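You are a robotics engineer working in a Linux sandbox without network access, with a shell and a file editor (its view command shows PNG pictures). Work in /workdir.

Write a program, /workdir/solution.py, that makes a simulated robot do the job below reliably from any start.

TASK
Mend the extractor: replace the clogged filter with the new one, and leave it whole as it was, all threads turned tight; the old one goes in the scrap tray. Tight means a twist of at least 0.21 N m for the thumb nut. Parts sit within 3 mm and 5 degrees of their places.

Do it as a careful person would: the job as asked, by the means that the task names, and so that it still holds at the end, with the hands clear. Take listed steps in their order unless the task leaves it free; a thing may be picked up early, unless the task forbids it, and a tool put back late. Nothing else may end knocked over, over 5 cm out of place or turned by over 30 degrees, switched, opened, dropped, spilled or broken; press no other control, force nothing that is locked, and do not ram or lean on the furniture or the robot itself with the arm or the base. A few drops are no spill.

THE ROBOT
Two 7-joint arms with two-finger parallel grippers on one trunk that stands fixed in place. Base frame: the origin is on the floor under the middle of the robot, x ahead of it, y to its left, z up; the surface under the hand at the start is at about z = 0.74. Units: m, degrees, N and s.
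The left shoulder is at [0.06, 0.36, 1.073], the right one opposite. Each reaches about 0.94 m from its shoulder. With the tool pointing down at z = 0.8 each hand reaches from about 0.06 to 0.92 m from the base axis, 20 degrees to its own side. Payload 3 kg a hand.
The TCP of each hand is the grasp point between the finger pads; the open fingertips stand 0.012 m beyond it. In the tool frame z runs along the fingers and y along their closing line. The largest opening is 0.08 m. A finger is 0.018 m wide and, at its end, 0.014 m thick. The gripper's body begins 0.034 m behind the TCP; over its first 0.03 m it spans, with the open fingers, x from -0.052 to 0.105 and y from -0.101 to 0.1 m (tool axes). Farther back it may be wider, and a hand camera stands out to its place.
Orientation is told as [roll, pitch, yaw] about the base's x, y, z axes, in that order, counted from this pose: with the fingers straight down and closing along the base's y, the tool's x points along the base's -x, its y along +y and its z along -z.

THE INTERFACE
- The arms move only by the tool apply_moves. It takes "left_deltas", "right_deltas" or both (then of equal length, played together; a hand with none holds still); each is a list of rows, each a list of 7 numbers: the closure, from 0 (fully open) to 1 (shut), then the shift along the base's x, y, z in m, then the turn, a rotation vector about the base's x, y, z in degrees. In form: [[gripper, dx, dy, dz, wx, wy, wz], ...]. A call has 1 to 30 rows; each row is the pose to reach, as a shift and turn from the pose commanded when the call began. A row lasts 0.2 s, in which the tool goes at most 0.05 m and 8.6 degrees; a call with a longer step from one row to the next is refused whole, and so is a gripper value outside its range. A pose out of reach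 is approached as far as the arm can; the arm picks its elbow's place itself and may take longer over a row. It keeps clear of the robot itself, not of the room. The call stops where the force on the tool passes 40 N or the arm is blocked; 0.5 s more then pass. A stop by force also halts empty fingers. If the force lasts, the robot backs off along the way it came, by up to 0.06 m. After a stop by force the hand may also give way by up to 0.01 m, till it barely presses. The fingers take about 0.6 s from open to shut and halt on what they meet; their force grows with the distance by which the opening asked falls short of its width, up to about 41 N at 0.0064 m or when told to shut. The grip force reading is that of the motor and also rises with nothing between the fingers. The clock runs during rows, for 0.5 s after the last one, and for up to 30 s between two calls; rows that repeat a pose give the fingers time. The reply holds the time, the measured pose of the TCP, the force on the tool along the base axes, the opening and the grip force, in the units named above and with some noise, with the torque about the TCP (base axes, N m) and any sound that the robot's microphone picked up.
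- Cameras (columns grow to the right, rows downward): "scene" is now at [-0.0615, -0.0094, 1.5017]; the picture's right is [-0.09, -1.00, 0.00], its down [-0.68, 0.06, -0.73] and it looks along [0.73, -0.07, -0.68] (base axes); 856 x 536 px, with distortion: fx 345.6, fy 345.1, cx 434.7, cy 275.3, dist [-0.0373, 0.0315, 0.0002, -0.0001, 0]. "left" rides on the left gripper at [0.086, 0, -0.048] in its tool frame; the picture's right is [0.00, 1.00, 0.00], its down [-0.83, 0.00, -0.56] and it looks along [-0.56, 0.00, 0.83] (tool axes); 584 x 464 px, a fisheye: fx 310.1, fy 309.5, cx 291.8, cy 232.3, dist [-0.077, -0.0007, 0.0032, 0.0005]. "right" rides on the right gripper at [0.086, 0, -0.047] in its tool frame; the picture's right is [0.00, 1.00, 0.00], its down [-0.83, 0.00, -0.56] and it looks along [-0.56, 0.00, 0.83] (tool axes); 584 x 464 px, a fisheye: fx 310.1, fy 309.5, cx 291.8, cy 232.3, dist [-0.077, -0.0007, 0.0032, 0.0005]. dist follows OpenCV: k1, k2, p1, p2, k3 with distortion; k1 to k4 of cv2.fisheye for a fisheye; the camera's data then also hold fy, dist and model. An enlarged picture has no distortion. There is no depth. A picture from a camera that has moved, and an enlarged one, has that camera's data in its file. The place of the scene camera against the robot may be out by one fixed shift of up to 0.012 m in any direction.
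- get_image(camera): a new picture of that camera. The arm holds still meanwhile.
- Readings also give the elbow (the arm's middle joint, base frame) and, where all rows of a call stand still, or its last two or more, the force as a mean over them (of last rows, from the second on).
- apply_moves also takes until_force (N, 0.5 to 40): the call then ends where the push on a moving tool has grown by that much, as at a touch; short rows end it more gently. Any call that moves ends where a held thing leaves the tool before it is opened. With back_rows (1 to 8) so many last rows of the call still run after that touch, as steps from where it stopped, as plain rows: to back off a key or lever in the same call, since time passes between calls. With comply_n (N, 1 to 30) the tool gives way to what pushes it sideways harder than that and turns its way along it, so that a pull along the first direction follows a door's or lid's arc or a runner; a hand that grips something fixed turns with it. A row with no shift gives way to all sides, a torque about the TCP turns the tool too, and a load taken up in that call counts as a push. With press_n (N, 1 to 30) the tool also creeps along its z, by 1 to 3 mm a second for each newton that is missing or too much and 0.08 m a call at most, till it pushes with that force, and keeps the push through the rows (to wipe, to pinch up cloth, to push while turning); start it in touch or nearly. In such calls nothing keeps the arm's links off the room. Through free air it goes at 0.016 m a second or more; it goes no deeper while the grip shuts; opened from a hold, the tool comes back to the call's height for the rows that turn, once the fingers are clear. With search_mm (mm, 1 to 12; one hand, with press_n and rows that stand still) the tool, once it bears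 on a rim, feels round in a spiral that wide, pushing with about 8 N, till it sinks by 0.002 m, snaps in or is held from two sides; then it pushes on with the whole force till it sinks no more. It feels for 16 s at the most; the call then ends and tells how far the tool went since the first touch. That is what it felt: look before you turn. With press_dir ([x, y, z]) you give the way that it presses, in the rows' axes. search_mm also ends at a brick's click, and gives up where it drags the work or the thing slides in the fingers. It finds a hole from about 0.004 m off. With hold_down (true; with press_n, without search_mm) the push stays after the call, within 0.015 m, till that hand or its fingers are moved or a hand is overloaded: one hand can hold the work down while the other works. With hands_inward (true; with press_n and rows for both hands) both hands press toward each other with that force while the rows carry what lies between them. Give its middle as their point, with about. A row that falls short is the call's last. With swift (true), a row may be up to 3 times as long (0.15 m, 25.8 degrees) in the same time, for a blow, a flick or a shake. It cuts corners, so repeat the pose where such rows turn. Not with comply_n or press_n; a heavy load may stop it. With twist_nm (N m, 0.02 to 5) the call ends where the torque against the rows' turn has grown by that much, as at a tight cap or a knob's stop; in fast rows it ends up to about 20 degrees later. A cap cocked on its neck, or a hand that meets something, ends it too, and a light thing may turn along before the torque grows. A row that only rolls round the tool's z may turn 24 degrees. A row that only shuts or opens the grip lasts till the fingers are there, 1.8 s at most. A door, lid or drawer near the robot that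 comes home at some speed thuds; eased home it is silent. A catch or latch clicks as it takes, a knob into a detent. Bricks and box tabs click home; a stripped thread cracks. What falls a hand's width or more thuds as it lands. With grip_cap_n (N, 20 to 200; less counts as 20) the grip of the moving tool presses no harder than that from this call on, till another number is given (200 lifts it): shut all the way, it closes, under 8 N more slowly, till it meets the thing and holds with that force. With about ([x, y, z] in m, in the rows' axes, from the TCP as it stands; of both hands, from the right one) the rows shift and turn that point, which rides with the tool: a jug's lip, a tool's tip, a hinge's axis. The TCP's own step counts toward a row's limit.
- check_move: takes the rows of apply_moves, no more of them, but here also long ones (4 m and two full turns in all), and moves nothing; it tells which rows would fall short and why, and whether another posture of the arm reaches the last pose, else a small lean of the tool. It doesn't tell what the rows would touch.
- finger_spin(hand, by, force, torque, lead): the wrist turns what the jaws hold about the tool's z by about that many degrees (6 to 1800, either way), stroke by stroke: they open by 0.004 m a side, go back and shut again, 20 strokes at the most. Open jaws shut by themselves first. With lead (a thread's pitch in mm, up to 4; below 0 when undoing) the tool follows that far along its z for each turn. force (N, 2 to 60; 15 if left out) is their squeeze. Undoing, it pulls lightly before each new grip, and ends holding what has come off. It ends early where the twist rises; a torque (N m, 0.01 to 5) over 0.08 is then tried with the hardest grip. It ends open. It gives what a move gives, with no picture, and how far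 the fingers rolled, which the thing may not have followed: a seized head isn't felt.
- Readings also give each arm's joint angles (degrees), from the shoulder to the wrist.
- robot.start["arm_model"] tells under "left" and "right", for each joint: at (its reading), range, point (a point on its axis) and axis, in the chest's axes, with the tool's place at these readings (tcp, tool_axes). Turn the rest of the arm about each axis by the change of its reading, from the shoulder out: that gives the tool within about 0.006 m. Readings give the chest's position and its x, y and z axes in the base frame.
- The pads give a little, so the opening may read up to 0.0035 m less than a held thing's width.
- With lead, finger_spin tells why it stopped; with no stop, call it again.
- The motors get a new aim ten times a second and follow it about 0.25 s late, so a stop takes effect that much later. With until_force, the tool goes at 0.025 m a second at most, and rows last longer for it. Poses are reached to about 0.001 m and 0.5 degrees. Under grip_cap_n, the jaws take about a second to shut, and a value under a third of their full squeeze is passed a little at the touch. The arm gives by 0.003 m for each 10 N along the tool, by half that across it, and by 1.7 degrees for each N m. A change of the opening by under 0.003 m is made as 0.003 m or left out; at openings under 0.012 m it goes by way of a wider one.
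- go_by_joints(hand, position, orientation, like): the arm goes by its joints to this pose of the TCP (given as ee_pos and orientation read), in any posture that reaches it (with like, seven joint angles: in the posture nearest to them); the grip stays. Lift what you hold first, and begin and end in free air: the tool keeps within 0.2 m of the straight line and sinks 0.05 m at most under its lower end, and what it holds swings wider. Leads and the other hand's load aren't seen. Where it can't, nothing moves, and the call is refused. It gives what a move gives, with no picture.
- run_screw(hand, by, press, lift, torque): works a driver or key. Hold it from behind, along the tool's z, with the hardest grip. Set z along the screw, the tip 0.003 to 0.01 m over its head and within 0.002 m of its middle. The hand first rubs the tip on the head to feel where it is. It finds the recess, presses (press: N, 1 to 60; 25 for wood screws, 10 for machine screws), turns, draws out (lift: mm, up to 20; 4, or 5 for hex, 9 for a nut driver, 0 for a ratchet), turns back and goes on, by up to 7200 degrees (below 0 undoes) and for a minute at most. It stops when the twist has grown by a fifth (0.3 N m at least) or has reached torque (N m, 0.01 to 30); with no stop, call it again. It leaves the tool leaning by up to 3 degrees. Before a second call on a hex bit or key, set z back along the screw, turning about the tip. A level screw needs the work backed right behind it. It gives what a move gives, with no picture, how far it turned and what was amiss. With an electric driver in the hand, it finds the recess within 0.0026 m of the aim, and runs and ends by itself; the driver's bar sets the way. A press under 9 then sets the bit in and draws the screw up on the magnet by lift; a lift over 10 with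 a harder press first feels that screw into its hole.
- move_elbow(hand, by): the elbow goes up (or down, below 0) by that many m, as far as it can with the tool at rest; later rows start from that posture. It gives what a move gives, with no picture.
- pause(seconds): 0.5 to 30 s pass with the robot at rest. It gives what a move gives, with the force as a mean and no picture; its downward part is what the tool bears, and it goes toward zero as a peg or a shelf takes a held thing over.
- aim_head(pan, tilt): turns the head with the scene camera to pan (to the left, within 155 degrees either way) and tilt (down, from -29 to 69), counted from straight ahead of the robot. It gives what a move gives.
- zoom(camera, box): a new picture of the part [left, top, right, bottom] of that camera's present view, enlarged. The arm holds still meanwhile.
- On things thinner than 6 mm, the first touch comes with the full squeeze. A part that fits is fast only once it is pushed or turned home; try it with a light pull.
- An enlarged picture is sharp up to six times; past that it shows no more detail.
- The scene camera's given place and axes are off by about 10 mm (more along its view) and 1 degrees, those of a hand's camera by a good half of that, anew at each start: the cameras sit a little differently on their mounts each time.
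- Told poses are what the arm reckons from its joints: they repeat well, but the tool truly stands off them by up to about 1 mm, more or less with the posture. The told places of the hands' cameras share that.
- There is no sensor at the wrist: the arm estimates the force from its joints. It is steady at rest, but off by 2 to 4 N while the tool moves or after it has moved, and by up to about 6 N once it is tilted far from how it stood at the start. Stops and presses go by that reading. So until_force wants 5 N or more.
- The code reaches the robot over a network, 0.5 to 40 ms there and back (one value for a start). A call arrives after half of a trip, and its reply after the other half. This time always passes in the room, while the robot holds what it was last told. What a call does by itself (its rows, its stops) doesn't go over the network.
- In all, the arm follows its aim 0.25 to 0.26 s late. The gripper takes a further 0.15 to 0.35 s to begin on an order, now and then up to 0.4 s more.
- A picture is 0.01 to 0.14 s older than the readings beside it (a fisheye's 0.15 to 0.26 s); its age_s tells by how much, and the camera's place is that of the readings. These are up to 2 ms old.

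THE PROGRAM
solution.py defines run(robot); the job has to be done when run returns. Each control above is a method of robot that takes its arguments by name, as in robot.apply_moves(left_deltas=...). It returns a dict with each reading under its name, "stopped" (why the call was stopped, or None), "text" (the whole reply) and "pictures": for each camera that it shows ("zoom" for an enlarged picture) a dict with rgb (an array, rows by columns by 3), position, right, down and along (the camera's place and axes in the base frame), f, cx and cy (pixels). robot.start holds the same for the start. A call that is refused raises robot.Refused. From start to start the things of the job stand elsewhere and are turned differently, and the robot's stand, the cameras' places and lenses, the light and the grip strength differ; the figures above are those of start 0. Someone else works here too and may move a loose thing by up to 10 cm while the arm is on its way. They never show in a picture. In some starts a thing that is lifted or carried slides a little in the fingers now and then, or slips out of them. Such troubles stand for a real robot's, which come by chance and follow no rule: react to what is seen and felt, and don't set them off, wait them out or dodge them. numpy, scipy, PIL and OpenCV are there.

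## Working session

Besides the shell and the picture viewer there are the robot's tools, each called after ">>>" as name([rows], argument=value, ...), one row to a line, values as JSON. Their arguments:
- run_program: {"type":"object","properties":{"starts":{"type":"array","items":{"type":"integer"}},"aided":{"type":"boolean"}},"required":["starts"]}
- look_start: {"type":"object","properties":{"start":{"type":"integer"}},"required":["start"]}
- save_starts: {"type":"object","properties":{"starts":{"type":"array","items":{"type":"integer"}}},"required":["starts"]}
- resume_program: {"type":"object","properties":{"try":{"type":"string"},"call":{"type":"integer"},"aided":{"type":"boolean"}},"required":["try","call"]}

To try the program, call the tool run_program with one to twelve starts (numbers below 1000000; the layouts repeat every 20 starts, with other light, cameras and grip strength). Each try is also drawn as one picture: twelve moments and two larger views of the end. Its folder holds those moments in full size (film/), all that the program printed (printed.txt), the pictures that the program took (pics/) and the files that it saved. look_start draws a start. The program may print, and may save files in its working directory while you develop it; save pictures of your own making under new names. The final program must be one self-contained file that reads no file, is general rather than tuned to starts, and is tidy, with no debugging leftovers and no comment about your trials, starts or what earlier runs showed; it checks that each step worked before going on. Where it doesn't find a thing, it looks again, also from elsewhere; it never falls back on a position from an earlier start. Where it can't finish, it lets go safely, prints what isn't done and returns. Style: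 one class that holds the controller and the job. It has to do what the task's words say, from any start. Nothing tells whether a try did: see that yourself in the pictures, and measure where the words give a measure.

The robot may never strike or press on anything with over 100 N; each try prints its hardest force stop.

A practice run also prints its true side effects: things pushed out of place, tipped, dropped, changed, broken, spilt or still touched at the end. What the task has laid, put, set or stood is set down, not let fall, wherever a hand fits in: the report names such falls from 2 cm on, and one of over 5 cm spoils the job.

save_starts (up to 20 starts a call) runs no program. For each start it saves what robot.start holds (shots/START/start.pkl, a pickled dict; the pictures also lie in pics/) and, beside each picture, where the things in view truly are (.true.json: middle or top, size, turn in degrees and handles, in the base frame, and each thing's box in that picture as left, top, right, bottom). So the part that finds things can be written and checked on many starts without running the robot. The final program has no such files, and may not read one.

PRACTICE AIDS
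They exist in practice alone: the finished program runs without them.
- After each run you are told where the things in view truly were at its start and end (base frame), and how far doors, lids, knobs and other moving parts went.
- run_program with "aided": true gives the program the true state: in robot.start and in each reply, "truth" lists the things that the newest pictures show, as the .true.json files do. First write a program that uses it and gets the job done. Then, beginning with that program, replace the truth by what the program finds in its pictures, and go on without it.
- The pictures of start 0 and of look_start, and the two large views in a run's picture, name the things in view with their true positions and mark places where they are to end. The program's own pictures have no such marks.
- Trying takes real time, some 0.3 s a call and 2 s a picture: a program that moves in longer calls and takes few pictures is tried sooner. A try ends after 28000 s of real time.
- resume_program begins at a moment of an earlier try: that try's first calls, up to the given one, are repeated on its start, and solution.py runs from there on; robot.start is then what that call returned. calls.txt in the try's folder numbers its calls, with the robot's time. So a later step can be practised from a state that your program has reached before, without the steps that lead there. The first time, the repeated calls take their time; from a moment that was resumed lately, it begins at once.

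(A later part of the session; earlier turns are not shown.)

```bash
cd /workdir && sed -n 1,480p solution.py
```

```text
"""Replace the clogged filter of a fume extractor with a two-armed robot.

Every part has a small solid model. The models are fitted to the edges in the pictures to tell
where things are, and the same solids keep grasps and paths clear. Poses are 4 x 4 matrices in the
base frame; a part's origin is the middle of its underside. Units: m, degrees, N and s.
"""
from collections import namedtuple
from contextlib import suppress
from functools import lru_cache
from itertools import product
from types import SimpleNamespace

import cv2
import numpy as np
from numpy.linalg import inv, norm
from scipy import ndimage
from scipy.spatial.transform import Rotation

TABLE = 0.74
TRAVEL = TABLE + 0.19   # at this height an empty hand passes over everything of the job
SIDES = {"left": 1, "right": -1}
SHOULDERS = {hand: np.array([0.06, 0.36 * side, 1.073]) for hand, side in SIDES.items()}
POSTURE = [0, -20, 0, 135, 0, 60, 0]    # joint angles with the elbow over the line from shoulder to hand
SIGHT = 0.84            # so far from its shoulder a hand still gets a good look at a thing
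WIDEST = 0.08           # the gripper's largest opening
SLACK = 0.013           # so much wider than a part the fingers open
GIVE = 1.7              # the degrees by which the arm gives for each N m
MOUNT_PLAY = (0.005, 0.005, 0.006, 0.6, 0.6, 0.6)   # how far a hand's camera may sit off its told place


# ---------------------------------------------------------------------------------------- geometry

def frame(position=(0, 0, 0), yaw=0.0, pitch=0.0, roll=0.0):
    pose = np.eye(4)
    pose[:3, :3] = Rotation.from_euler("xyz", [roll, pitch, yaw], degrees=True).as_matrix()
    pose[:3, 3] = position
    return pose


def moved(pose, shift=(0, 0, 0), turn=(0, 0, 0)):
    """The pose shifted, and turned about its own origin by a rotation vector, in base axes."""
    result = pose.copy()
    result[:3, :3] = Rotation.from_rotvec(turn, degrees=True).as_matrix() @ pose[:3, :3]
    result[:3, 3] += shift
    return result


def raised(pose, height):
    return moved(pose, (0, 0, height))


def at_height(pose, z):
    return raised(pose, z - pose[2, 3])


def standing(pose):
    return frame((*pose[:2, 3], TABLE), heading(pose[:3, 0]))


def offset(start, end):
    """The shift and the rotation vector that lead from one pose to another."""
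    turn = Rotation.from_matrix(end[:3, :3] @ start[:3, :3].T).as_rotvec(degrees=True)
    return end[:3, 3] - start[:3, 3], turn


def placed(pose, points):
    return np.asarray(points) @ pose[:3, :3].T + pose[:3, 3]


def unit(vectors):
    return vectors / np.maximum(norm(vectors, axis=-1, keepdims=True), 1e-12)


def wrapped(angle, period=360.0):
    return (angle + period / 2) % period - period / 2


def heading(vector):
    return np.degrees(np.arctan2(vector[1], vector[0]))


def off_route(points, start, end):
    """How far each point is from the straight way between two places, seen from above."""
    way, offsets = (end - start)[:2], (points - start)[..., :2]
    return norm(offsets - np.clip(offsets @ way / (way @ way + 1e-9), 0, 1)[..., None] * way, axis=-1)


def tilt(pose):
    """The angle between the pose's z axis and straight up."""
    return np.degrees(np.arccos(np.clip(pose[2, 2], -1, 1)))


# ------------------------------------------------------------------------------------ solid models

Piece = namedtuple("Piece", "edges solids")


def circle(radius, corners=24, x=0.0):
    angles = np.arange(corners) * 2 * np.pi / corners
    return np.c_[x + radius * np.cos(angles), radius * np.sin(angles)]


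def rectangle(length, width, x=0.0, y=0.0):
    return np.array([[1, 1], [-1, 1], [-1, -1], [1, -1]]) * [length / 2, width / 2] + [x, y]


def rounded(length, width, radius):
    corners = circle(radius)[1::2]
    return corners + np.sign(corners) * ([length / 2, width / 2] - corners.max(axis=0))


def edge(start, end, side_a, side_b, sharp, spacing):
    """Samples of an edge as rows of: point, direction, the normals of its two faces, sharpness."""
    count = max(1, round(norm(end - start) / spacing))
    return [np.r_[start + (end - start) * (i + 0.5) / count, unit(end - start), side_a, side_b, sharp]
            for i in range(count)]


def prism(outline, bottom, top, spacing=0.005, sharp=True):
    """A convex upright prism. Edges that are not sharp show only as part of its silhouette."""
    up = np.array([0.0, 0.0, 1.0])
    low, high = (np.c_[outline, np.full(len(outline), z)] for z in (bottom, top))
    sides = unit(np.cross(np.roll(low, -1, axis=0) - low, up))
    edges = []
    for i in range(len(outline)):
        edges += edge(low[i - 1], low[i], sides[i - 1], -up, sharp, spacing)
        edges += edge(high[i - 1], high[i], sides[i - 1], up, sharp, spacing)
        edges += edge(low[i], high[i], sides[i - 1], sides[i], False, spacing)
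    planes = np.vstack([np.c_[sides, -np.sum(sides * low, axis=1)], [0, 0, 1, -top], [0, 0, -1, bottom]])
    return Piece(edges, [planes])


def marking(outline, height, facing=1.0):
    """An outline on a level face, such as the mouth of a hole."""
    corners, normal = np.c_[outline, np.full(len(outline), height)], [0, 0, facing]
    edges = [row for i in range(len(corners))
             for row in edge(corners[i - 1], corners[i], normal, normal, True, 0.005)]
    return Piece(edges, [])


def model(*pieces, **traits):
    edges = np.array([row for piece in pieces for row in piece.edges])
    points = edges[:, :3]
    middle = (points.min(axis=0) + points.max(axis=0)) / 2
    return SimpleNamespace(points=points, directions=edges[:, 3:6], side_a=edges[:, 6:9], side_b=edges[:, 9:12],
                           sharp=edges[:, 12] > 0, middle=middle, size=np.ptp(points, axis=0),
                           radius=norm(points - middle, axis=1).max(),
                           solids=[solid for piece in pieces for solid in piece.solids], **traits)


def solids_at(shape, pose):
    back = inv(pose)
    return [planes @ back for planes in shape.solids]


def distance_to(solids, points):
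    """How far each point is at least from the nearest solid; negative inside."""
    result = np.full(points.shape[:-1], np.inf)
    for planes in solids:
        result = np.minimum(result, (points @ planes[:, :3].T + planes[:, 3]).max(axis=-1))
    return result


def clearance(shape, pose, obstacles):
    """The gap, up to 0.02 m, between a shape and the table or the obstacles: pairs of shape and pose."""
    gap = min(0.02, placed(pose, shape.points)[:, 2].min() - TABLE)
    for other, place in obstacles:
        between = inv(place) @ pose
        for body, points in ((other, placed(between, shape.points)), (shape, placed(inv(between), other.points))):
            near = np.all(abs(points - body.middle) < body.size / 2 + 0.02, axis=1)
            if near.any():
                gap = min(gap, distance_to(body.solids, points[near]).min())
    return gap


def hidden(points, eye, solids):
    """Whether a solid stands between each point and the eye."""
    result = np.zeros(len(points), bool)
    for planes in solids:
        depth = points @ planes[:, :3].T + planes[:, 3] + 0.0003
        rate = (eye - points) @ planes[:, :3].T + 1e-12
        crossing = -depth / rate
        enters = np.where(rate < 0, crossing, 0.0).max(axis=1, initial=0.003)
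        leaves = np.where(rate > 0, crossing, 1.0).min(axis=1, initial=1.0)
        result |= enters < leaves
    return result

# --------------------------------------------------------------------------------------- the parts

def tint(rgb, hue):
    """How clearly each pixel has a strong colour of this hue, from 0 to 1."""
    hues, saturation, value = cv2.split(cv2.cvtColor(rgb / 255, cv2.COLOR_RGB2HSV))
    return (np.clip(2.5 - abs(wrapped(hues - hue)) / 7, 0, 1) * np.clip((saturation - 0.4) / 0.25, 0, 1)
            * np.clip((value - 0.15) / 0.15, 0, 1))


def darkness(rgb):
    """How much darker each pixel is than the table, from 0 to 1."""
    value = rgb.max(axis=2) + 1
    return np.clip(np.log(np.percentile(value, 75) / value), 0, 1).astype(np.float32)


def turns(count, flip=None):
    """The turns about the z axis in so many steps; with flip, also upside down about that height."""
    spins = [frame(yaw=360 * i / count) for i in range(count)]
    return spins + ([] if flip is None else [frame((0, 0, 2 * flip), roll=180) @ spin for spin in spins])


STUDS = {"first nut": -0.055, "second nut": 0.055}
NUT_WIDTH, PLATE_WIDTH = 0.0265, 0.058
KNOB, PLATE = circle(0.014, 12), rectangle(0.136, PLATE_WIDTH)

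# The coarse search goes by hull and colour, and cannot tell the lookalikes of a pose apart. The twins of a
# pose are the same to every eye. The grips go by their width; the fingers close along a grip's y axis.
# A thing counts as found where the share of its edges that show is at least its proof.
NUT = model(prism(KNOB, 0.005, 0.015, 0.0025), prism(circle(0.006, 16), 0, 0.005, 0.0025),
            marking(circle(0.0032, 12), 0.015), marking(circle(0.0032, 12), 0, -1),
            hull=model(prism(KNOB, 0.005, 0.015)), colour=darkness, lookalikes=turns(1, 0.01), twins=turns(12),
            grips={NUT_WIDTH: frame((0, 0, 0.01), 15)}, proof=0.68)
COVER = model(prism(PLATE, 0, 0.005), prism(rectangle(0.047, 0.0135), 0.005, 0.023, 0.003, sharp=False),
              hull=model(prism(PLATE, 0, 0.005, 0.014)), colour=lambda rgb: tint(rgb, 45),
              lookalikes=turns(1, 0.0025), twins=turns(2), proof=0.6,
              grips={0.013: frame((0, 0, 0.0145)), 0.0465: frame((0, -0.007, 0.018), 90),
                     PLATE_WIDTH: frame((-0.052, 0, 0.0045))})
FILTER = model(prism(circle(0.028, 36), 0, 0.002), prism(circle(0.028, 36), 0.058, 0.06),
               prism(circle(0.0269, 36), 0.002, 0.058, 0.003, sharp=False),
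               marking(circle(0.0146), 0.06), marking(circle(0.0146), 0, -1),
               hull=model(prism(circle(0.028, 16), 0, 0.06, 0.013)), colour=darkness, lookalikes=turns(1),
               twins=turns(24, 0.03), grips={0.055: frame((0, 0, 0.043))}, proof=0.58)
BODY = model(prism(rectangle(0.151, 0.106), 0.001, 0.047, 0.015, sharp=False),
             prism(circle(0.0317, 36), 0.048, 0.0535),
             *[prism(circle(0.006, 16, x), 0.048, 0.108, 0.004) for x in STUDS.values()],
             *[prism(circle(0.003, 16, x), 0.108, 0.1225, 0.001, sharp=False) for x in STUDS.values()],
             hull=model(prism(circle(0.0317, 16), 0.048, 0.0535, 0.01)), colour=darkness,
             lookalikes=turns(36)[:18], twins=turns(2), proof=0.45)
WALLS = model(*[prism(rectangle(0.125, 0.003, y=y), 0.003, 0.0295) for y in (-0.058, 0.058)],
              *[prism(rectangle(0.003, 0.105, x=x), 0.003, 0.0295) for x in (-0.068, 0.068)])
TRAY = model(Piece(prism(rounded(0.1395, 0.1196, 0.008), 0.003, 0.0296, sharp=False).edges, WALLS.solids),
             hull=model(prism(rectangle(0.139, 0.119), 0, 0.03, 0.02)), colour=lambda rgb: tint(rgb, 0),
             lookalikes=turns(4)[:2], twins=turns(2), proof=0.55)
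SHAPES = {"extractor": BODY, "scrap tray": TRAY, "cover": COVER, "old filter": FILTER, "new filter": FILTER,
          **dict.fromkeys(STUDS, NUT)}

# Where the parts sit in the whole extractor.
ASSEMBLY = {"extractor": frame(), "old filter": frame((0, 0, 0.048)), "cover": frame((0, 0, 0.108)),
            **{nut: frame((x, 0, 0.113)) for nut, x in STUDS.items()}}

# Where each part is to be put on its holder, how deep it slides in, and how far off it may be set and may sit.
Seat = namedtuple("Seat", "holder pose depth play tolerance")
SEATS = {"old filter": Seat("scrap tray", frame((0, 0, 0.004)), 0.002, 0.008, 0.05),
         "new filter": Seat("extractor", ASSEMBLY["old filter"], 0.0055, 0.002, 0.003),
         "cover": Seat("extractor", ASSEMBLY["cover"], 0.016, 0.002, 0.003),
         **{nut: Seat("extractor", raised(ASSEMBLY[nut], 0.006), 0.005, 0.0013, 0.003) for nut in STUDS}}

LEAD = 0.001 / 360      # of the studs, for each degree
THREAD = 6 * 360        # from the first bite of a nut to the cover
BEARING = 0.004         # so far below a nut the hand aims, to press on it with about 10 N
TIGHT = 0.21            # the least twist that the nuts need



# ------------------------------------------------------------------------------------------ vision

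def told_pose(picture):
    pose = np.eye(4)
    pose[:3] = np.column_stack([picture[key] for key in ("right", "down", "along", "position")])
    return pose


def make_view(picture, mount, blockers=()):
    """A picture made ready for fitting; mount is the camera's true pose in its told frame."""
    told = told_pose(picture)
    rgb = cv2.GaussianBlur(np.asarray(picture["rgb"], np.float32), (0, 0), 1.1)
    level = cv2.GaussianBlur(rgb.mean(axis=2), (0, 0), 6)[..., None] + 25
    slopes = [cv2.Sobel(rgb, -1, dx, 1 - dx, scale=1 / 8) / level for dx in (1, 0)]
    grain = np.median(norm(slopes[0][::4, ::4], axis=2))
    return SimpleNamespace(lens=picture, rgb=rgb, slopes=slopes, faint=max(0.010, 2.8 * grain),
                           told=told, pose=told @ mount, blockers=list(blockers))


def project(lens, camera, points):
    local = (np.asarray(points) - camera[:3, 3]) @ camera[:3, :3]
    flat = local[..., :2] / np.maximum(local[..., 2:], 1e-3)
    if "dist" in lens:
        k, radius = lens["dist"], np.maximum(norm(flat, axis=-1, keepdims=True), 1e-9)
        if lens["model"] == "fisheye":
            angle = np.arctan(radius)
            flat = flat * angle / radius * np.polyval([k[3], k[2], k[1], k[0], 1], angle ** 2)
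        else:
            flat = flat * np.polyval([k[4], k[1], k[0], 1], np.minimum(radius, 1.7) ** 2)
    return flat * [lens["f"], lens.get("fy", lens["f"])] + [lens["cx"], lens["cy"]]


def in_picture(view, pixels):
    rows, columns = view.rgb.shape[:2]
    return np.all((pixels > 4) & (pixels < [columns - 5, rows - 5]), axis=-1)


def sample(image, pixels):
    return cv2.remap(image, pixels.astype(np.float32), None, cv2.INTER_LINEAR, borderMode=cv2.BORDER_REPLICATE)


def match_edges(view, shape, pose, window, solids):
    """For each edge sample that should show, the edge of the picture within a window across it."""
    eye = view.pose[:3, 3]
    to_eye = placed(inv(pose), eye) - shape.points
    front_a, front_b = (np.sum(side * to_eye, axis=1) > 0 for side in (shape.side_a, shape.side_b))
    index = np.flatnonzero((front_a ^ front_b) | (shape.sharp & front_a))
    points = placed(pose, shape.points[index])
    pixels = project(view.lens, view.pose, points)
    shown = in_picture(view, pixels) & ~hidden(points, eye, solids_at(shape, pose) + solids + view.blockers)
    if not shown.any():
        return None
    index, points, pixels = index[shown], points[shown], pixels[shown]
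    ahead = placed(pose, shape.points[index] + 1e-4 * shape.directions[index])
    along = unit(project(view.lens, view.pose, ahead) - pixels)
    across = along[:, ::-1] * [1, -1]
    scale = view.lens["f"] / norm(points - eye, axis=1)
    span = np.maximum(window * scale, 2.0)
    steps = np.linspace(-1, 1, 21)
    probes = pixels[:, None] + (span[:, None] * steps)[..., None] * across[:, None]
    slope_x, slope_y = (sample(slope, probes) for slope in view.slopes)
    strength, askew = (norm(slope_x * way[:, None, :1] + slope_y * way[:, None, 1:], axis=2)
                       for way in (across, along))
    before, here, after = strength[:, :-2], strength[:, 1:-1], strength[:, 2:]
    peaks = (here > before) & (here >= after) & (here > view.faint) & (here > 2 * askew[:, 1:-1])
    best = np.arange(len(index)), np.argmax(peaks * np.sqrt(here) * (1 - 0.7 * steps[1:-1] ** 2), axis=1)
    between = 0.5 * (before[best] - after[best]) / np.minimum(before[best] + after[best] - 2 * here[best], -1e-9)
    shift = (steps[1:-1][best[1]] + 0.1 * np.clip(between, -0.5, 0.5)) * span
    return SimpleNamespace(view=view, points=shape.points[index], across=across, scale=scale,
                           targets=pixels + shift[:, None] * across, found=peaks[best],
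                           weights=peaks[best] * np.minimum(here[best] / (4 * view.faint), 1.0))


def weakest_share(match):
    """The share of the edges that show, among those that run the way in which the fewest do."""
    ways = (match.across @ circle(1, 12).T) ** 4
    return np.min(match.found @ ways / (ways.sum(axis=0) + 1))


def fit_edges(views, shape, start, freedom, solids=(), windows=(0.004, 0.0025, 0.0015, 0.001), mount=None):
    """Draw a model onto the edges of the views.

    freedom tells how far each shift and turn may stray from the start. If the camera's mount is
    given, it is fitted too. Of the edges that should show, support is the share that does, and evidence
    weighs those that do against those that don't; all_round is low where the model only lies along a streak.
    """
    spread = np.r_[freedom, MOUNT_PLAY if mount is not None else []]
    change = np.zeros(len(spread))

    def apply(values):
        values = values * spread
        fitted = None if mount is None else moved(mount, values[6:9], values[9:])
        if fitted is not None:
            for view in views:
                view.pose = view.told @ fitted
        return moved(start, values[:3], values[3:6]), fitted

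    def match(window):
        pose = apply(change)[0]
        return [m for m in (match_edges(view, shape, pose, window, list(solids)) for view in views) if m]

    def misses(values):
        pose = apply(values)[0]
        return np.concatenate([np.sum((project(m.view.lens, m.view.pose, placed(pose, m.points)) - m.targets)
                                      * m.across, axis=1) / m.scale for m in matches])

    for window in windows:
        matches = match(window)
        if not matches:
            break
        miss = misses(change)
        slopes = np.column_stack([(misses(change + 1e-3 * axis) - miss) / 1e-3 for axis in np.eye(len(change))])
        weights, step = np.concatenate([m.weights for m in matches]), np.zeros(len(change))
        for tolerance in window * np.array([1.0, 0.5, 0.3, 0.2, 0.2]):
            weighted = slopes.T * weights / (1 + ((miss + slopes @ step) / tolerance) ** 2) / window ** 2
            step = np.linalg.solve(weighted @ slopes + np.eye(len(change)), -weighted @ miss - change)
        change += step
    matches = match(0.0007)
    found = np.concatenate([np.zeros(0)] + [m.found for m in matches])
    pose, mount = apply(change)
    return SimpleNamespace(pose=pose, mount=mount, edges=len(found), support=found.sum() / (len(found) + 4),
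                           evidence=np.sum(found - 0.4), all_round=np.mean([*map(weakest_share, matches)] or 0))


def reconcile(views, poses, z):
    """From the poses at which the views show a thing at height z: its true pose, and the camera's mount."""
    slopes = np.vstack([np.c_[np.eye(3, 2), -view.told[:3, :3]] for view in views])
    x, y, *shift = np.linalg.lstsq(slopes, np.ravel([pose[:3, 3] - [0, 0, z] for pose in poses]), rcond=None)[0]
    return frame((x, y, z), heading(poses[0][:3, 0])), frame(shift)


def edge_distances(view):
    """For each of eight directions, how far each pixel is from an edge that faces that way."""
    slope_x, slope_y = (slope.mean(axis=2) for slope in view.slopes)
    faint, facing = np.hypot(slope_x, slope_y) < view.faint, heading((slope_x, slope_y))
    return np.array([cv2.distanceTransform(np.uint8(faint | (abs(wrapped(facing - angle, 180)) > 18)), cv2.DIST_L2, 3)
                     for angle in np.arange(0, 180, 22.5)])


def outline_scores(view, colours, distances, shape, poses, margin):
    """For each pose, how much of the hull's outline runs along edges, with more of the colour inside than outside.

    Mere darkness tells less than a strong colour, so there the edges count for more.
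    """
    hull, weight = shape.hull, 5 if shape.colour is darkness else 0.5
    to_eye = np.einsum("nji,nj->ni", poses[:, :3, :3], view.pose[:3, 3] - poses[:, :3, 3])
    front_a, front_b = (to_eye @ side.T > np.sum(side * hull.points, axis=1) for side in (hull.side_a, hull.side_b))
    which, index = np.nonzero(front_a ^ front_b)
    outward = unit(np.cross(hull.directions[index], to_eye[which] - hull.points[index]))
    outward *= margin * np.sign(np.sum(outward * (hull.side_a + hull.side_b)[index], axis=1, keepdims=True))
    probes = np.einsum("nij,knj->kni", poses[which, :3, :3], hull.points[index] + np.array([-outward, outward]))
    pixels = project(view.lens, view.pose, probes + poses[which, :3, 3])
    shown = in_picture(view, pixels).all(axis=0)
    columns, rows = np.moveaxis(np.rint(pixels * shown[:, None]).astype(int), -1, 0)
    blur = 2 * round(0.8 * margin * view.lens["f"] / np.median(norm(to_eye, axis=1))) + 1
    inside, outside = cv2.blur(colours, (blur, blur))[rows, columns]
    across = pixels[1] - pixels[0]
    to_edge = distances[np.rint(heading(across.T) / 22.5).astype(int) % 8, sum(rows) // 2, sum(columns) // 2]
    on_edge = (1 - to_edge / norm(across / 2, axis=1)).clip(0)
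    scores = np.tanh(2.5 * (inside - outside)) + 0.3 * inside + weight * on_edge
    return np.bincount(which, shown * scores, len(poses)) / np.bincount(which, minlength=len(poses)).clip(1)


def seed_poses(view, colours, shape, rests, heights, rng, count=12000):
    """Random poses that put the shape where the view has its colour."""
    lens, chances = view.lens, colours.ravel().astype(float) + 1e-9
    rows, columns = np.unravel_index(rng.choice(len(chances), count, p=chances / chances.sum()), colours.shape)
    rays = np.c_[columns - lens["cx"], rows - lens["cy"], np.full(count, lens["f"])] @ view.pose[:3, :3].T
    angles = np.c_[rng.uniform(0, 360, count), rng.choice(rests, count), rng.uniform(0, 360, count)]
    poses = np.tile(np.eye(4), (count, 1, 1))
    poses[:, :3, :3] = Rotation.from_euler("zyz", angles, degrees=True).as_matrix()
    depth = (poses[:, 2, :3] @ (shape.hull.middle - shape.points[::5]).T).max(axis=1)
    rise = TABLE + depth + rng.choice(heights, count) - view.pose[2, 3]
    middles = view.pose[:3, 3] + rays * (rise / np.minimum(rays[:, 2], -1e-6))[:, None]
    poses[:, :3, 3] = middles - poses[:, :3, :3] @ shape.hull.middle
    return poses


def spread_out(shape, poses, count, alike=1):
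    """The first so many of the poses, with no more than a few alike at one place."""
    chosen, places = [], np.zeros((0, 3))
    for pose in poses:
        place = placed(pose, shape.middle)
        if np.sum(norm(places - place, axis=1) < 0.6 * shape.radius) < alike:
            chosen, places = [*chosen, pose], np.vstack([places, place])
        if len(chosen) == count:
            break
    return chosen


def search(views, shape, allowed, rng, rests=(0,), heights=(0,)):
    """The poses at which the shape's outline stands out most, best first.

    allowed tells where the shape's middle may be; rests are the tilts and heights the heights above the
    table to start from. With a choice of these, the climb changes them too.
    """
    hull, maps = shape.hull, [(view, shape.colour(view.rgb), edge_distances(view)) for view in views]

    def middles(poses):
        return poses[:, :3, :3] @ hull.middle + poses[:, :3, 3]

    def scored(poses, margin):
        return sum(outline_scores(*seen, shape, poses, margin) for seen in maps)

    poses = np.concatenate([seed_poses(view, colours, shape, rests, heights, rng) for view, colours, _ in maps])
    poses = poses[allowed(middles(poses))]
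    if not len(poses):
        return []
    poses = np.array(spread_out(hull, poses[np.argsort(-scored(poses, 0.25 * hull.radius))], 100, 5))
    loose = np.array([1, 1, len(heights) > 1, len(rests) > 1, len(rests) > 1, 1])
    for size in (0.25, 0.2, 0.15, 0.15, 0.1, 0.1, 0.07, 0.07, 0.05, 0.05):
        trials = np.repeat(poses, 24, axis=0)
        steps = size * loose * rng.normal(size=(len(trials), 6)) * rng.uniform(0.1, 1, (len(trials), 1))
        steps[::24] = 0
        places = middles(trials) + steps[:, :3] * hull.radius
        trials[:, :3, :3] = Rotation.from_rotvec(1.5 * steps[:, 3:]).as_matrix() @ trials[:, :3, :3]
        trials[:, :3, 3] = places - trials[:, :3, :3] @ hull.middle
        scores = scored(trials, max(size * hull.radius, 0.0015)).reshape(-1, 24)
        poses, scores = trials[24 * np.arange(len(poses)) + scores.argmax(axis=1)], scores.max(axis=1)
```

```bash
cd /workdir && sed -n 480,930p solution.py
```

```text
        poses, scores = trials[24 * np.arange(len(poses)) + scores.argmax(axis=1)], scores.max(axis=1)
    poses = poses[np.argsort(-scores)]
    return spread_out(hull, poses[allowed(middles(poses))], 8, 2)


def has_colour(views, shape, pose, solids):
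    """Whether the shape's colour shows where it should. Of a filter, only the ends need to be dark."""
    points = placed(pose, shape.hull.middle + 0.7 * (shape.hull.points - shape.hull.middle))
    shares = [0.0]
    for view in views:
        pixels = project(view.lens, view.pose, points)
        shown = in_picture(view, pixels) & ~hidden(points, view.pose[:3, 3], solids + view.blockers)
        shares += list(sample(shape.colour(view.rgb), pixels[None])[0, shown])
    return np.mean(shares) >= 0.5 * (pose[2, 2] ** 2 if shape is FILTER else shape is not BODY)


def bare_table(view, spots, cell):
    """For a grid of spots on the table, how far the bare table top reaches all around each."""
    pixels = project(view.lens, view.pose, spots)
    shown = in_picture(view, pixels)
    shade = np.log(cv2.medianBlur(sample(view.rgb, pixels), 3) + 10)
    plain = shown & (cv2.morphologyEx(shade, cv2.MORPH_GRADIENT, np.ones((3, 3))).max(axis=2) < 0.12)
    patches = ndimage.label(plain)[0]
    largest = patches == np.argmax(np.bincount(patches.ravel(), plain.ravel()))
    change = shade - np.median(shade[largest], axis=0)
    bare = largest & (np.ptp(change, axis=2) < 0.2) & (abs(change.mean(axis=2)) < 0.5)
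    specks = ndimage.label(~bare)[0]
    bare |= np.bincount(specks.ravel())[specks] * cell ** 2 < 0.02 ** 2
    return ndimage.distance_transform_edt(np.pad(bare, 1))[1:-1, 1:-1] * cell


# ----------------------------------------------------------------------------------------- the arms

DOWN = np.diag([-1.0, 1.0, -1.0, 1.0])


def tool_pose(position=(0, 0, 0), yaw=0.0, pitch=0.0):
    """The fingers point down; a pitch about their closing line tips the camera's side up."""
    return frame(position, yaw) @ DOWN @ frame(pitch=pitch)


def aloft(tool):
    return at_height(tool, max(tool[2, 3], TRAVEL))


@lru_cache
def hand_model(opening):
    """The hand in the tool frame; seen is the part of it that shows in its own camera."""
    finger = ((0.018, 0.014, 0, -0.006, 0.012), (0.02, 0.026, 0.004, -0.018, -0.006),
              (0.022, 0.026, 0.014, -0.034, -0.018))
    seen = [prism(rectangle(width, thickness, y=side * (opening / 2 + gap + thickness / 2)), back, front, 0.007)
            for side in (-1, 1) for width, thickness, gap, back, front in finger]
    seen.append(prism(rectangle(0.064, 0.206), -0.13, -0.034, 0.015))
    return model(*seen, prism(rectangle(0.146, 0.044, x=0.018), -0.1, -0.0435, 0.015),
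                 prism(rectangle(0.03, 0.044, x=0.097), -0.1, -0.06, 0.015),
                 prism(circle(0.09, 8), -0.28, -0.13, 0.05), seen=model(*seen))


def wrist(hand, tool):
    """About where the forearm ends: behind the hand, and off its axis toward the elbow."""
    behind, axis = placed(tool, (0, 0, -0.207)), tool[:3, 2]
    to_elbow = (SHOULDERS[hand] - behind) / 2 + [0, 0, 0.2]
    return behind + 0.088 * unit(to_elbow - to_elbow @ axis * axis)


def easy_yaw(hand, point):
    """The tool's yaw at which the last joint is in the middle of its range."""
    return heading(point - SHOULDERS[hand]) - 45 * SIDES[hand]


def yaw_of(hand, tool):
    """The tool's yaw, counted the way round that the last joint can take."""
    _, _, z, w = Rotation.from_matrix((tool @ DOWN)[:3, :3]).as_quat()
    easy = easy_yaw(hand, wrist(hand, tool))
    return easy + wrapped(2 * heading((w, z)) - easy)


def stretch(hand, points):
    return norm(points[..., :2] - SHOULDERS[hand][:2], axis=-1)


def glide(hand, start, end, step, turn):
    """Poses from one to another, no more than a step and a turn apart."""
    ends = []
    for tool in (start, end):
        yaw = yaw_of(hand, tool)
        ends.append(np.r_[tool[:3, 3], yaw, offset(tool_pose(yaw=yaw), tool)[1]])
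    way = ends[1] - ends[0]
    count = int(max(norm(way[:3]) / step, (abs(way[3]) + norm(way[4:])) / turn)) + 1
    return [moved(tool_pose(state[:3], state[3]), turn=state[4:]) for state in np.linspace(*ends, count + 1)[1:]]


def as_rows(start, poses, openings):
    rows, last = [], np.zeros(3)
    for pose, opening in zip(poses, openings):
        shift, turn = offset(start, pose)
        last = min(turn, turn - 360 * unit(turn), key=lambda way: norm(way - last))
        rows.append(np.r_[1 - opening / WIDEST, shift, last].tolist())
    return rows


# ------------------------------------------------------------------------------------------ the job

CELL = 0.005
SPOTS = np.dstack(np.broadcast_arrays(*np.ogrid[0.25:1.1:CELL, -0.65:0.65:CELL], TABLE))
ANYHOW = (0.01, 0.01, 0.01, 12, 12, 12)         # how far a fit may stray in each shift and turn
LEVEL = (0.01, 0.01, 0.01, 0, 0, 8)
STANDING = (0.01, 0.01, 0, 0, 0, 8)
IN_FINGERS = (0.005, 0.0005, 0.005, 0.5, 10, 0.5)
TUMBLED = dict(rests=(0, 0, 30, 60, 90, 90, 120, 150, 180), heights=np.arange(-0.08, 0.13, 0.004).clip(0))
ROUGH = (0.008, 0.006, 0.004, 0.003)            # windows for a fit from a poor start


class ExtractorRepair:
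    """Controls the robot and does the job. One hand works at a time while the other rests.

    A step that does not work out raises RuntimeError; it is then tried again from a new look.
    """

    def __init__(self, robot):
        self.robot = robot
        self.readings = dict(robot.start)
        self.lenses = robot.start["pictures"]
        self.cameras = {hand: inv(self.measured(hand)) @ told_pose(self.lenses[hand]) for hand in SIDES}
        self.mounts = {camera: np.eye(4) for camera in self.lenses}
        self.rng = np.random.default_rng(0)
        self.hand = "left"
        self.aim = self.tool                        # the pose last commanded
        self.opening = WIDEST
        self.held = None                            # the grasp on the part in the fingers
        self.room = None                            # how far the bare table reaches around each of the SPOTS
        self.corners = SPOTS[[0, -1], [0, -1], :2]  # of the open part of the table, before walls and clutter
        self.poses = {}                             # where each thing was last seen
        self.lost = set()                           # the things that are no longer there
        self.parked, self.seated = set(), set()
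        self.threaded = dict.fromkeys(STUDS, THREAD)    # how far each nut is turned onto its stud
        self.tight = set()

    # ---- the steps of the job

    def run(self):
        """Do the job. Whatever goes wrong, end with the hands empty and clear, and tell what is undone."""
        for _ in range(3):
            try:
                self.repair()
                break
            except Exception as trouble:
                print(f"Setback: {trouble}.")
                self.let_go()
        with suppress(RuntimeError):
            self.rest()
        undone = [f"the {name} is not in its place" for name in SEATS if name not in self.seated]
        undone += [f"the {nut} is not tightened" for nut in STUDS if nut not in self.tight]
        print("Not done: " + "; ".join(undone) + "." if undone else "The filter is replaced.")

    def repair(self):
        """Do what is still undone."""
        if self.room is None:
            self.survey()
        if "cover" not in self.seated or any(self.is_trapped(nut) for nut in STUDS):
            self.open_up()
        self.bring("old filter", to_seat=True)
        for nut in STUDS:
            if nut not in self.seated:
                self.bring(nut)
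        for name in ("new filter", "cover"):
            self.bring(name, to_seat=True)
        for nut in STUDS:
            self.bring(nut, to_seat=True)
        for nut in reversed(STUDS):
            if nut not in self.tight:
                self.retry(self.screw_on, nut)
        self.use_hand_for(self.poses["old filter"][:3, 3])
        for name in ("scrap tray", "old filter"):
            self.locate(name)
        if not self.is_seated("old filter"):
            self.seated.discard("old filter")
            self.bring("old filter", to_seat=True)

    def open_up(self):
        for nut in STUDS:
            if self.threaded[nut] is not None:
                self.retry(self.unscrew, nut)
            try:
                self.bring(nut)
            except RuntimeError:
                if not self.is_trapped(nut):
                    raise
        self.bring("cover")

    def is_trapped(self, nut):
        """Whether a loose nut may lie under the cover."""
        return self.threaded[nut] is None and nut not in self.parked and (
            nut in self.lost or self.poses[nut][2, 3] < self.poses["cover"][2, 3] - 0.01)

    def retry(self, step, *arguments, tries=3):
        for attempt in range(1, tries + 1):
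            try:
                return step(*arguments)
            except RuntimeError as trouble:
                self.let_go()
                if attempt == tries:
                    raise
                print(f"Trying again: {trouble}.")

    def let_go(self):
        """Set down whatever is held, and take the hand clear."""
        with suppress(RuntimeError):
            if self.held:
                self.put(*self.choose([self.held], to_seat=False)[1:])
        with suppress(RuntimeError):
            if self.held:
                self.move(at_height(self.aim, TABLE + 0.015), step=0.01, until_force=7)
        self.held = None
        with suppress(RuntimeError):
            self.set_fingers(self.reading("gripper_width") + 0.01)
            self.move(aloft(self.aim))

    # ---- moving the hand

    def reading(self, name):
        return self.readings[f"{self.hand}_{name}"]

    def measured(self, hand):
        return frame(self.readings[f"{hand}_ee_pos"], *self.readings[f"{hand}_orientation"][::-1]) @ DOWN

    @property
    def tool(self):
        return self.measured(self.hand)

    def call(self, control, **arguments):
        """Use a control of the robot and keep its readings."""
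        try:
            reply = control(**arguments)
        except self.robot.Refused as refusal:
            raise RuntimeError(f"a call was refused ({refusal})") from refusal
        self.readings.update(reply)
        if reply["stopped"]:
            self.aim = self.tool
        return reply

    def check_grip(self, stopped=None):
        if self.held and (self.reading("gripper_width") < 0.003 or "left the tool" in (stopped or "")):
            name = self.held.name
            self.poses[name], self.held = self.tool @ self.held.pose, None
            self.lost.add(name)
            raise RuntimeError(f"the {name} slipped out of the fingers")

    def play(self, poses, openings=None, **options):
        """Run the hand through the poses, a row for each. Returns why it stopped, if it did."""
        openings = openings or [self.opening] * len(poses)
        for first in range(0, len(poses), 30):
            batch = slice(first, first + 30)
            rows = as_rows(self.aim, poses[batch], openings[batch])
            self.aim, self.opening = poses[batch][-1], openings[batch][-1]
            stopped = self.call(self.robot.apply_moves, **{f"{self.hand}_deltas": rows}, **options)["stopped"]
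            self.check_grip(stopped)
            shift, turn = offset(self.aim, self.tool)
            if stopped or norm(shift) > 0.012 or norm(turn) > 5:
                self.aim = self.tool
                return (stopped or "the hand fell short").split(";")[0]
        return None

    def move(self, *goals, step=0.04, turn=8.0, **options):
        legs = zip((self.aim, *goals), goals)
        stopped = self.play([pose for leg in legs for pose in glide(self.hand, *leg, step, turn)], **options)
        if stopped:
            raise RuntimeError(stopped)

    def set_fingers(self, opening):
        self.play([self.aim], [min(opening, WIDEST)])

    def settle(self):
        for _ in range(6):
            before = self.tool
            self.check_grip(self.call(self.robot.pause, seconds=0.5)["stopped"])
            shift, turn = offset(before, self.tool)
            if norm(shift) < 0.00025 and norm(turn) < 0.2:
                break
        self.aim = self.tool

    def move_exactly(self, goal):
        for _ in range(4):
            self.move(goal, step=0.008)
            self.settle()
            shift, turn = offset(self.tool, goal)
            if norm(shift[:2]) < 0.0003 and abs(shift[2]) < 0.0006 and norm(turn) < 0.35:
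                break

    def swing(self, goal):
        """Take the empty hand high up and on to the goal by the joints, into a posture with the elbow upright."""
        self.move(at_height(self.aim, max(self.aim[2, 3], TRAVEL + 0.07)))
        self.call(self.robot.go_by_joints, hand=self.hand, position=goal[:3, 3].tolist(),
                  orientation=[0, 0, float(wrapped(yaw_of(self.hand, goal)))], like=POSTURE)
        self.aim = self.tool

    def travel(self, goal, opening=WIDEST):
        """Take the empty hand up, over everything and down to the goal."""
        if self.aim[2, 3] < TRAVEL - 0.005:
            self.move(aloft(self.aim))
        if abs(self.reading("joint angles")[2]) > 65:
            self.swing(tool_pose((0.55, 0.25 * SIDES[self.hand], TRAVEL + 0.1)))
        self.opening = opening
        self.move(aloft(goal), aloft(goal), goal)

    def rest(self):
        goal = tool_pose((0.3, 0.38 * SIDES[self.hand], 1.12))
        if norm(offset(self.aim, goal)[0]) > 0.01:
            self.swing(goal)

    def use(self, hand):
        if hand != self.hand:
            self.rest()
            self.hand = hand
            self.aim = self.tool

    def use_hand_for(self, point, goal=None):
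        """Take the hand that reaches a point, and best a goal too."""
        def strain(hand):
            there, onward = stretch(hand, point), stretch(hand, point if goal is None else goal)
            return 10 * max(there - 0.785, 0) + max(there, onward, 0.72) - 0.02 * (hand == self.hand)
        self.use(min(SIDES, key=strain))

    # ---- looking

    def obstacles(self, but):
        return [(SHAPES[name], pose) for name, pose in self.poses.items()
                if name != but and name not in self.lost and not (self.held and name == self.held.name)]

    def solids(self, but):
        return [solid for shape, pose in self.obstacles(but) for solid in solids_at(shape, pose)]

    def zoom(self, camera, middle, half, blockers=()):
        middle = np.clip(middle, half, np.array(self.lenses[camera]["rgb"].shape[1::-1]) - half)
        box = np.rint(np.r_[middle - half, middle + half]).astype(int).tolist()
        picture = self.call(self.robot.zoom, camera=camera, box=box)["pictures"]["zoom"]
        return make_view(picture, self.mounts[camera], blockers)

    def look(self, point, radius):
        """The hand's view of what lies within a radius of a point."""
        lens, camera = self.lenses[self.hand], self.tool @ self.cameras[self.hand] @ self.mounts[self.hand]
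        blockers = solids_at(hand_model(round(self.reading("gripper_width"), 3)).seen, self.tool)
        half = np.clip(lens["f"] * radius / norm(point - camera[:3, 3]), 40, 180)
        return self.zoom(self.hand, project(lens, camera, point), half, blockers)

    def look_from(self, point, radius, yaw, height=TRAVEL):
        """Look at a point from above, as near as the arm reaches; yaw counts from the arm's own direction."""
        shoulder = SHOULDERS[self.hand]
        place = shoulder[:2] + unit((point - shoulder)[:2]) * np.clip(stretch(self.hand, point) - 0.01, 0.33, 0.75)
        place = np.clip(place, self.corners[0] + [0, 0.18], self.corners[1] - [0.07, 0.18])
        self.travel(tool_pose((*place, height), heading(point - shoulder) + yaw * SIDES[self.hand]))
        self.settle()
        return self.look(point, radius)

    def look_around(self, point, radius, yaws, height=TRAVEL):
        now = (yaw_of(self.hand, self.aim) - heading(point - SHOULDERS[self.hand])) * SIDES[self.hand]
        return [self.look_from(point, radius, yaw, height) for yaw in sorted(yaws, reverse=bool(now > np.mean(yaws)))]

    def overviews(self):
        """Views of the table from the head with the arms out of the way: ahead, then to each side."""
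        for pan in (0, 25, -25):
            self.rest()
            self.call(self.robot.aim_head, pan=pan, tilt=46)
            self.call(self.robot.pause, seconds=1)
            yield self.zoom("scene", (self.lenses["scene"]["cx"], self.lenses["scene"]["cy"]), 225)

    def fits(self, name, views, starts, freedom, **options):
        """The fits of a thing from these starts that could be it, best first."""
        shape, solids = SHAPES[name], self.solids(name)
        fits = [fit_edges(views, shape, start, freedom, solids, **options) for start in starts]
        fits = [fit for fit in fits if fit.support > 0.45 and fit.all_round > 0.25 and fit.edges > 20
                and (name not in SEATS or distance_to(solids, placed(fit.pose, shape.hull.middle)) > -0.001)
                and has_colour(views, shape, fit.pose, solids)]
        return sorted(fits, key=lambda fit: -fit.evidence)

    def candidates(self, name, views, **options):
        solids = self.solids(name) if name in SEATS else []

        def allowed(points):
            seen = np.any([~hidden(points, view.pose[:3, 3], solids + view.blockers) for view in views], axis=0)
            on_table = np.all((points[:, :2] > self.corners[0]) & (points[:, :2] < self.corners[1]), axis=1)
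            in_sight = np.min([stretch(hand, points) for hand in SIDES], axis=0) < SIGHT + 0.04
            return seen & on_table & in_sight & (points[:, 2] > TABLE) & (distance_to(solids, points) > -0.001)
        return search(views, SHAPES[name], allowed, self.rng, **options)

    def spot(self, name, view, heights=(0,)):
        """Where a thing that stands upright at about these heights is in one view, if it is there."""
        fits = self.fits(name, [view], self.candidates(name, [view], heights=heights), LEVEL, windows=ROUGH)
        return fits[0].pose if fits else None

    def matches(self, name, views, guess=None):
        """The fits of a thing in two views from a guess, or else from a search. A loose part may lie any way up."""
        shape, loose = SHAPES[name], name in SEATS
        starts = self.candidates(name, views, **(TUMBLED if loose else {})) if guess is None else [guess]
        starts = [(start if loose else standing(start)) @ alike for start in starts for alike in shape.lookalikes]
        return self.fits(name, views, starts, ANYHOW if loose else STANDING)

    def recognise(self, name, views, guess):
        """The exact pose of a thing in two close views, if it is there."""
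        shape, fits = SHAPES[name], self.matches(name, views, guess)
        if not fits or fits[0].support < shape.proof + 0.1:
            fits += self.matches(name, views)
        if not fits:
            return None
        under_table = np.array([-clearance(shape, fit.pose, []) - 0.001 for fit in fits]).clip(0)
        pose, freedom = fits[np.argmax([fit.evidence for fit in fits] - 8000 * under_table)].pose, ANYHOW
        askew = np.degrees(np.cross(pose[:3, 2], [0, 0, np.sign(pose[2, 2])]))
        if norm(askew) < 3:
            pose, freedom = moved(pose, turn=askew), LEVEL
        if tilt(pose) < 1 and pose[2, 3] < TABLE + 0.0025:
            pose, freedom = standing(pose), STANDING
        starts = [moved(pose, (*aside, 0)) for aside in [(0, 0), *circle(0.002, 5)]]
        fits = self.fits(name, views, starts, freedom, windows=(0.0015, 0.001, 0.001))
        if not fits or fits[0].support < shape.proof:
            return None
        return raised(fits[0].pose, max(-clearance(shape, fits[0].pose, []), 0))

    def recognise_covered(self, name, views, guess):
        """The extractor's pose by the cover, which hides most of it, and then by what shows of itself."""
        cover = self.recognise("cover", views, guess @ ASSEMBLY["cover"])
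        if cover is None or abs(cover[2, 3] - self.seat_of("cover")[2, 3]) > 0.004:
            return self.recognise(name, views, guess)
        return fit_edges(views, BODY, standing(cover), STANDING, self.solids(name), (0.002, 0.0015, 0.001, 0.001)).pose

    def riders(self, name):
        """The parts that lie on or in the extractor or the tray, with their poses in its frame."""
        poses = {part: inv(self.poses[name]) @ self.poses[part] for part in SEATS if part not in self.lost}
        return {part: pose for part, pose in poses.items()
                if name not in SEATS and np.all(abs(pose[:2, 3]) < SHAPES[name].size[:2] / 2)}

    def guesses(self, name, riders):
        """Places to look for a thing: where it was, under what it bears, around there, and what the head sees."""
        last = self.poses[name]
        if name not in self.lost:
            yield last, (-45, 45)
        for part in [part for part in ("cover", "new filter", "old filter") if part in riders][:1]:
            with suppress(RuntimeError):
                self.locate(part)
            shift, turn = offset(last @ riders[part], self.poses[part])
            yield moved(last, shift, turn * (part == "cover")), (-45, 45)
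        point = np.r_[last[:2, 3], TABLE + 0.03]
        for yaws in ((-45, 45), (-130, -50), (20, 100)):
            self.use_hand_for(point)
            fits = self.matches(name, self.look_around(point, 0.2, yaws, TRAVEL + 0.08))
            for pose in spread_out(SHAPES[name], [fit.pose for fit in fits], 2):
                yield pose, yaws
        for view in self.overviews():
            rests = (0, 90, 180) if name in SEATS else (0,)
            for pose in spread_out(SHAPES[name], self.candidates(name, [view], rests=rests), 2):
                yield pose, (-45, 45)
```

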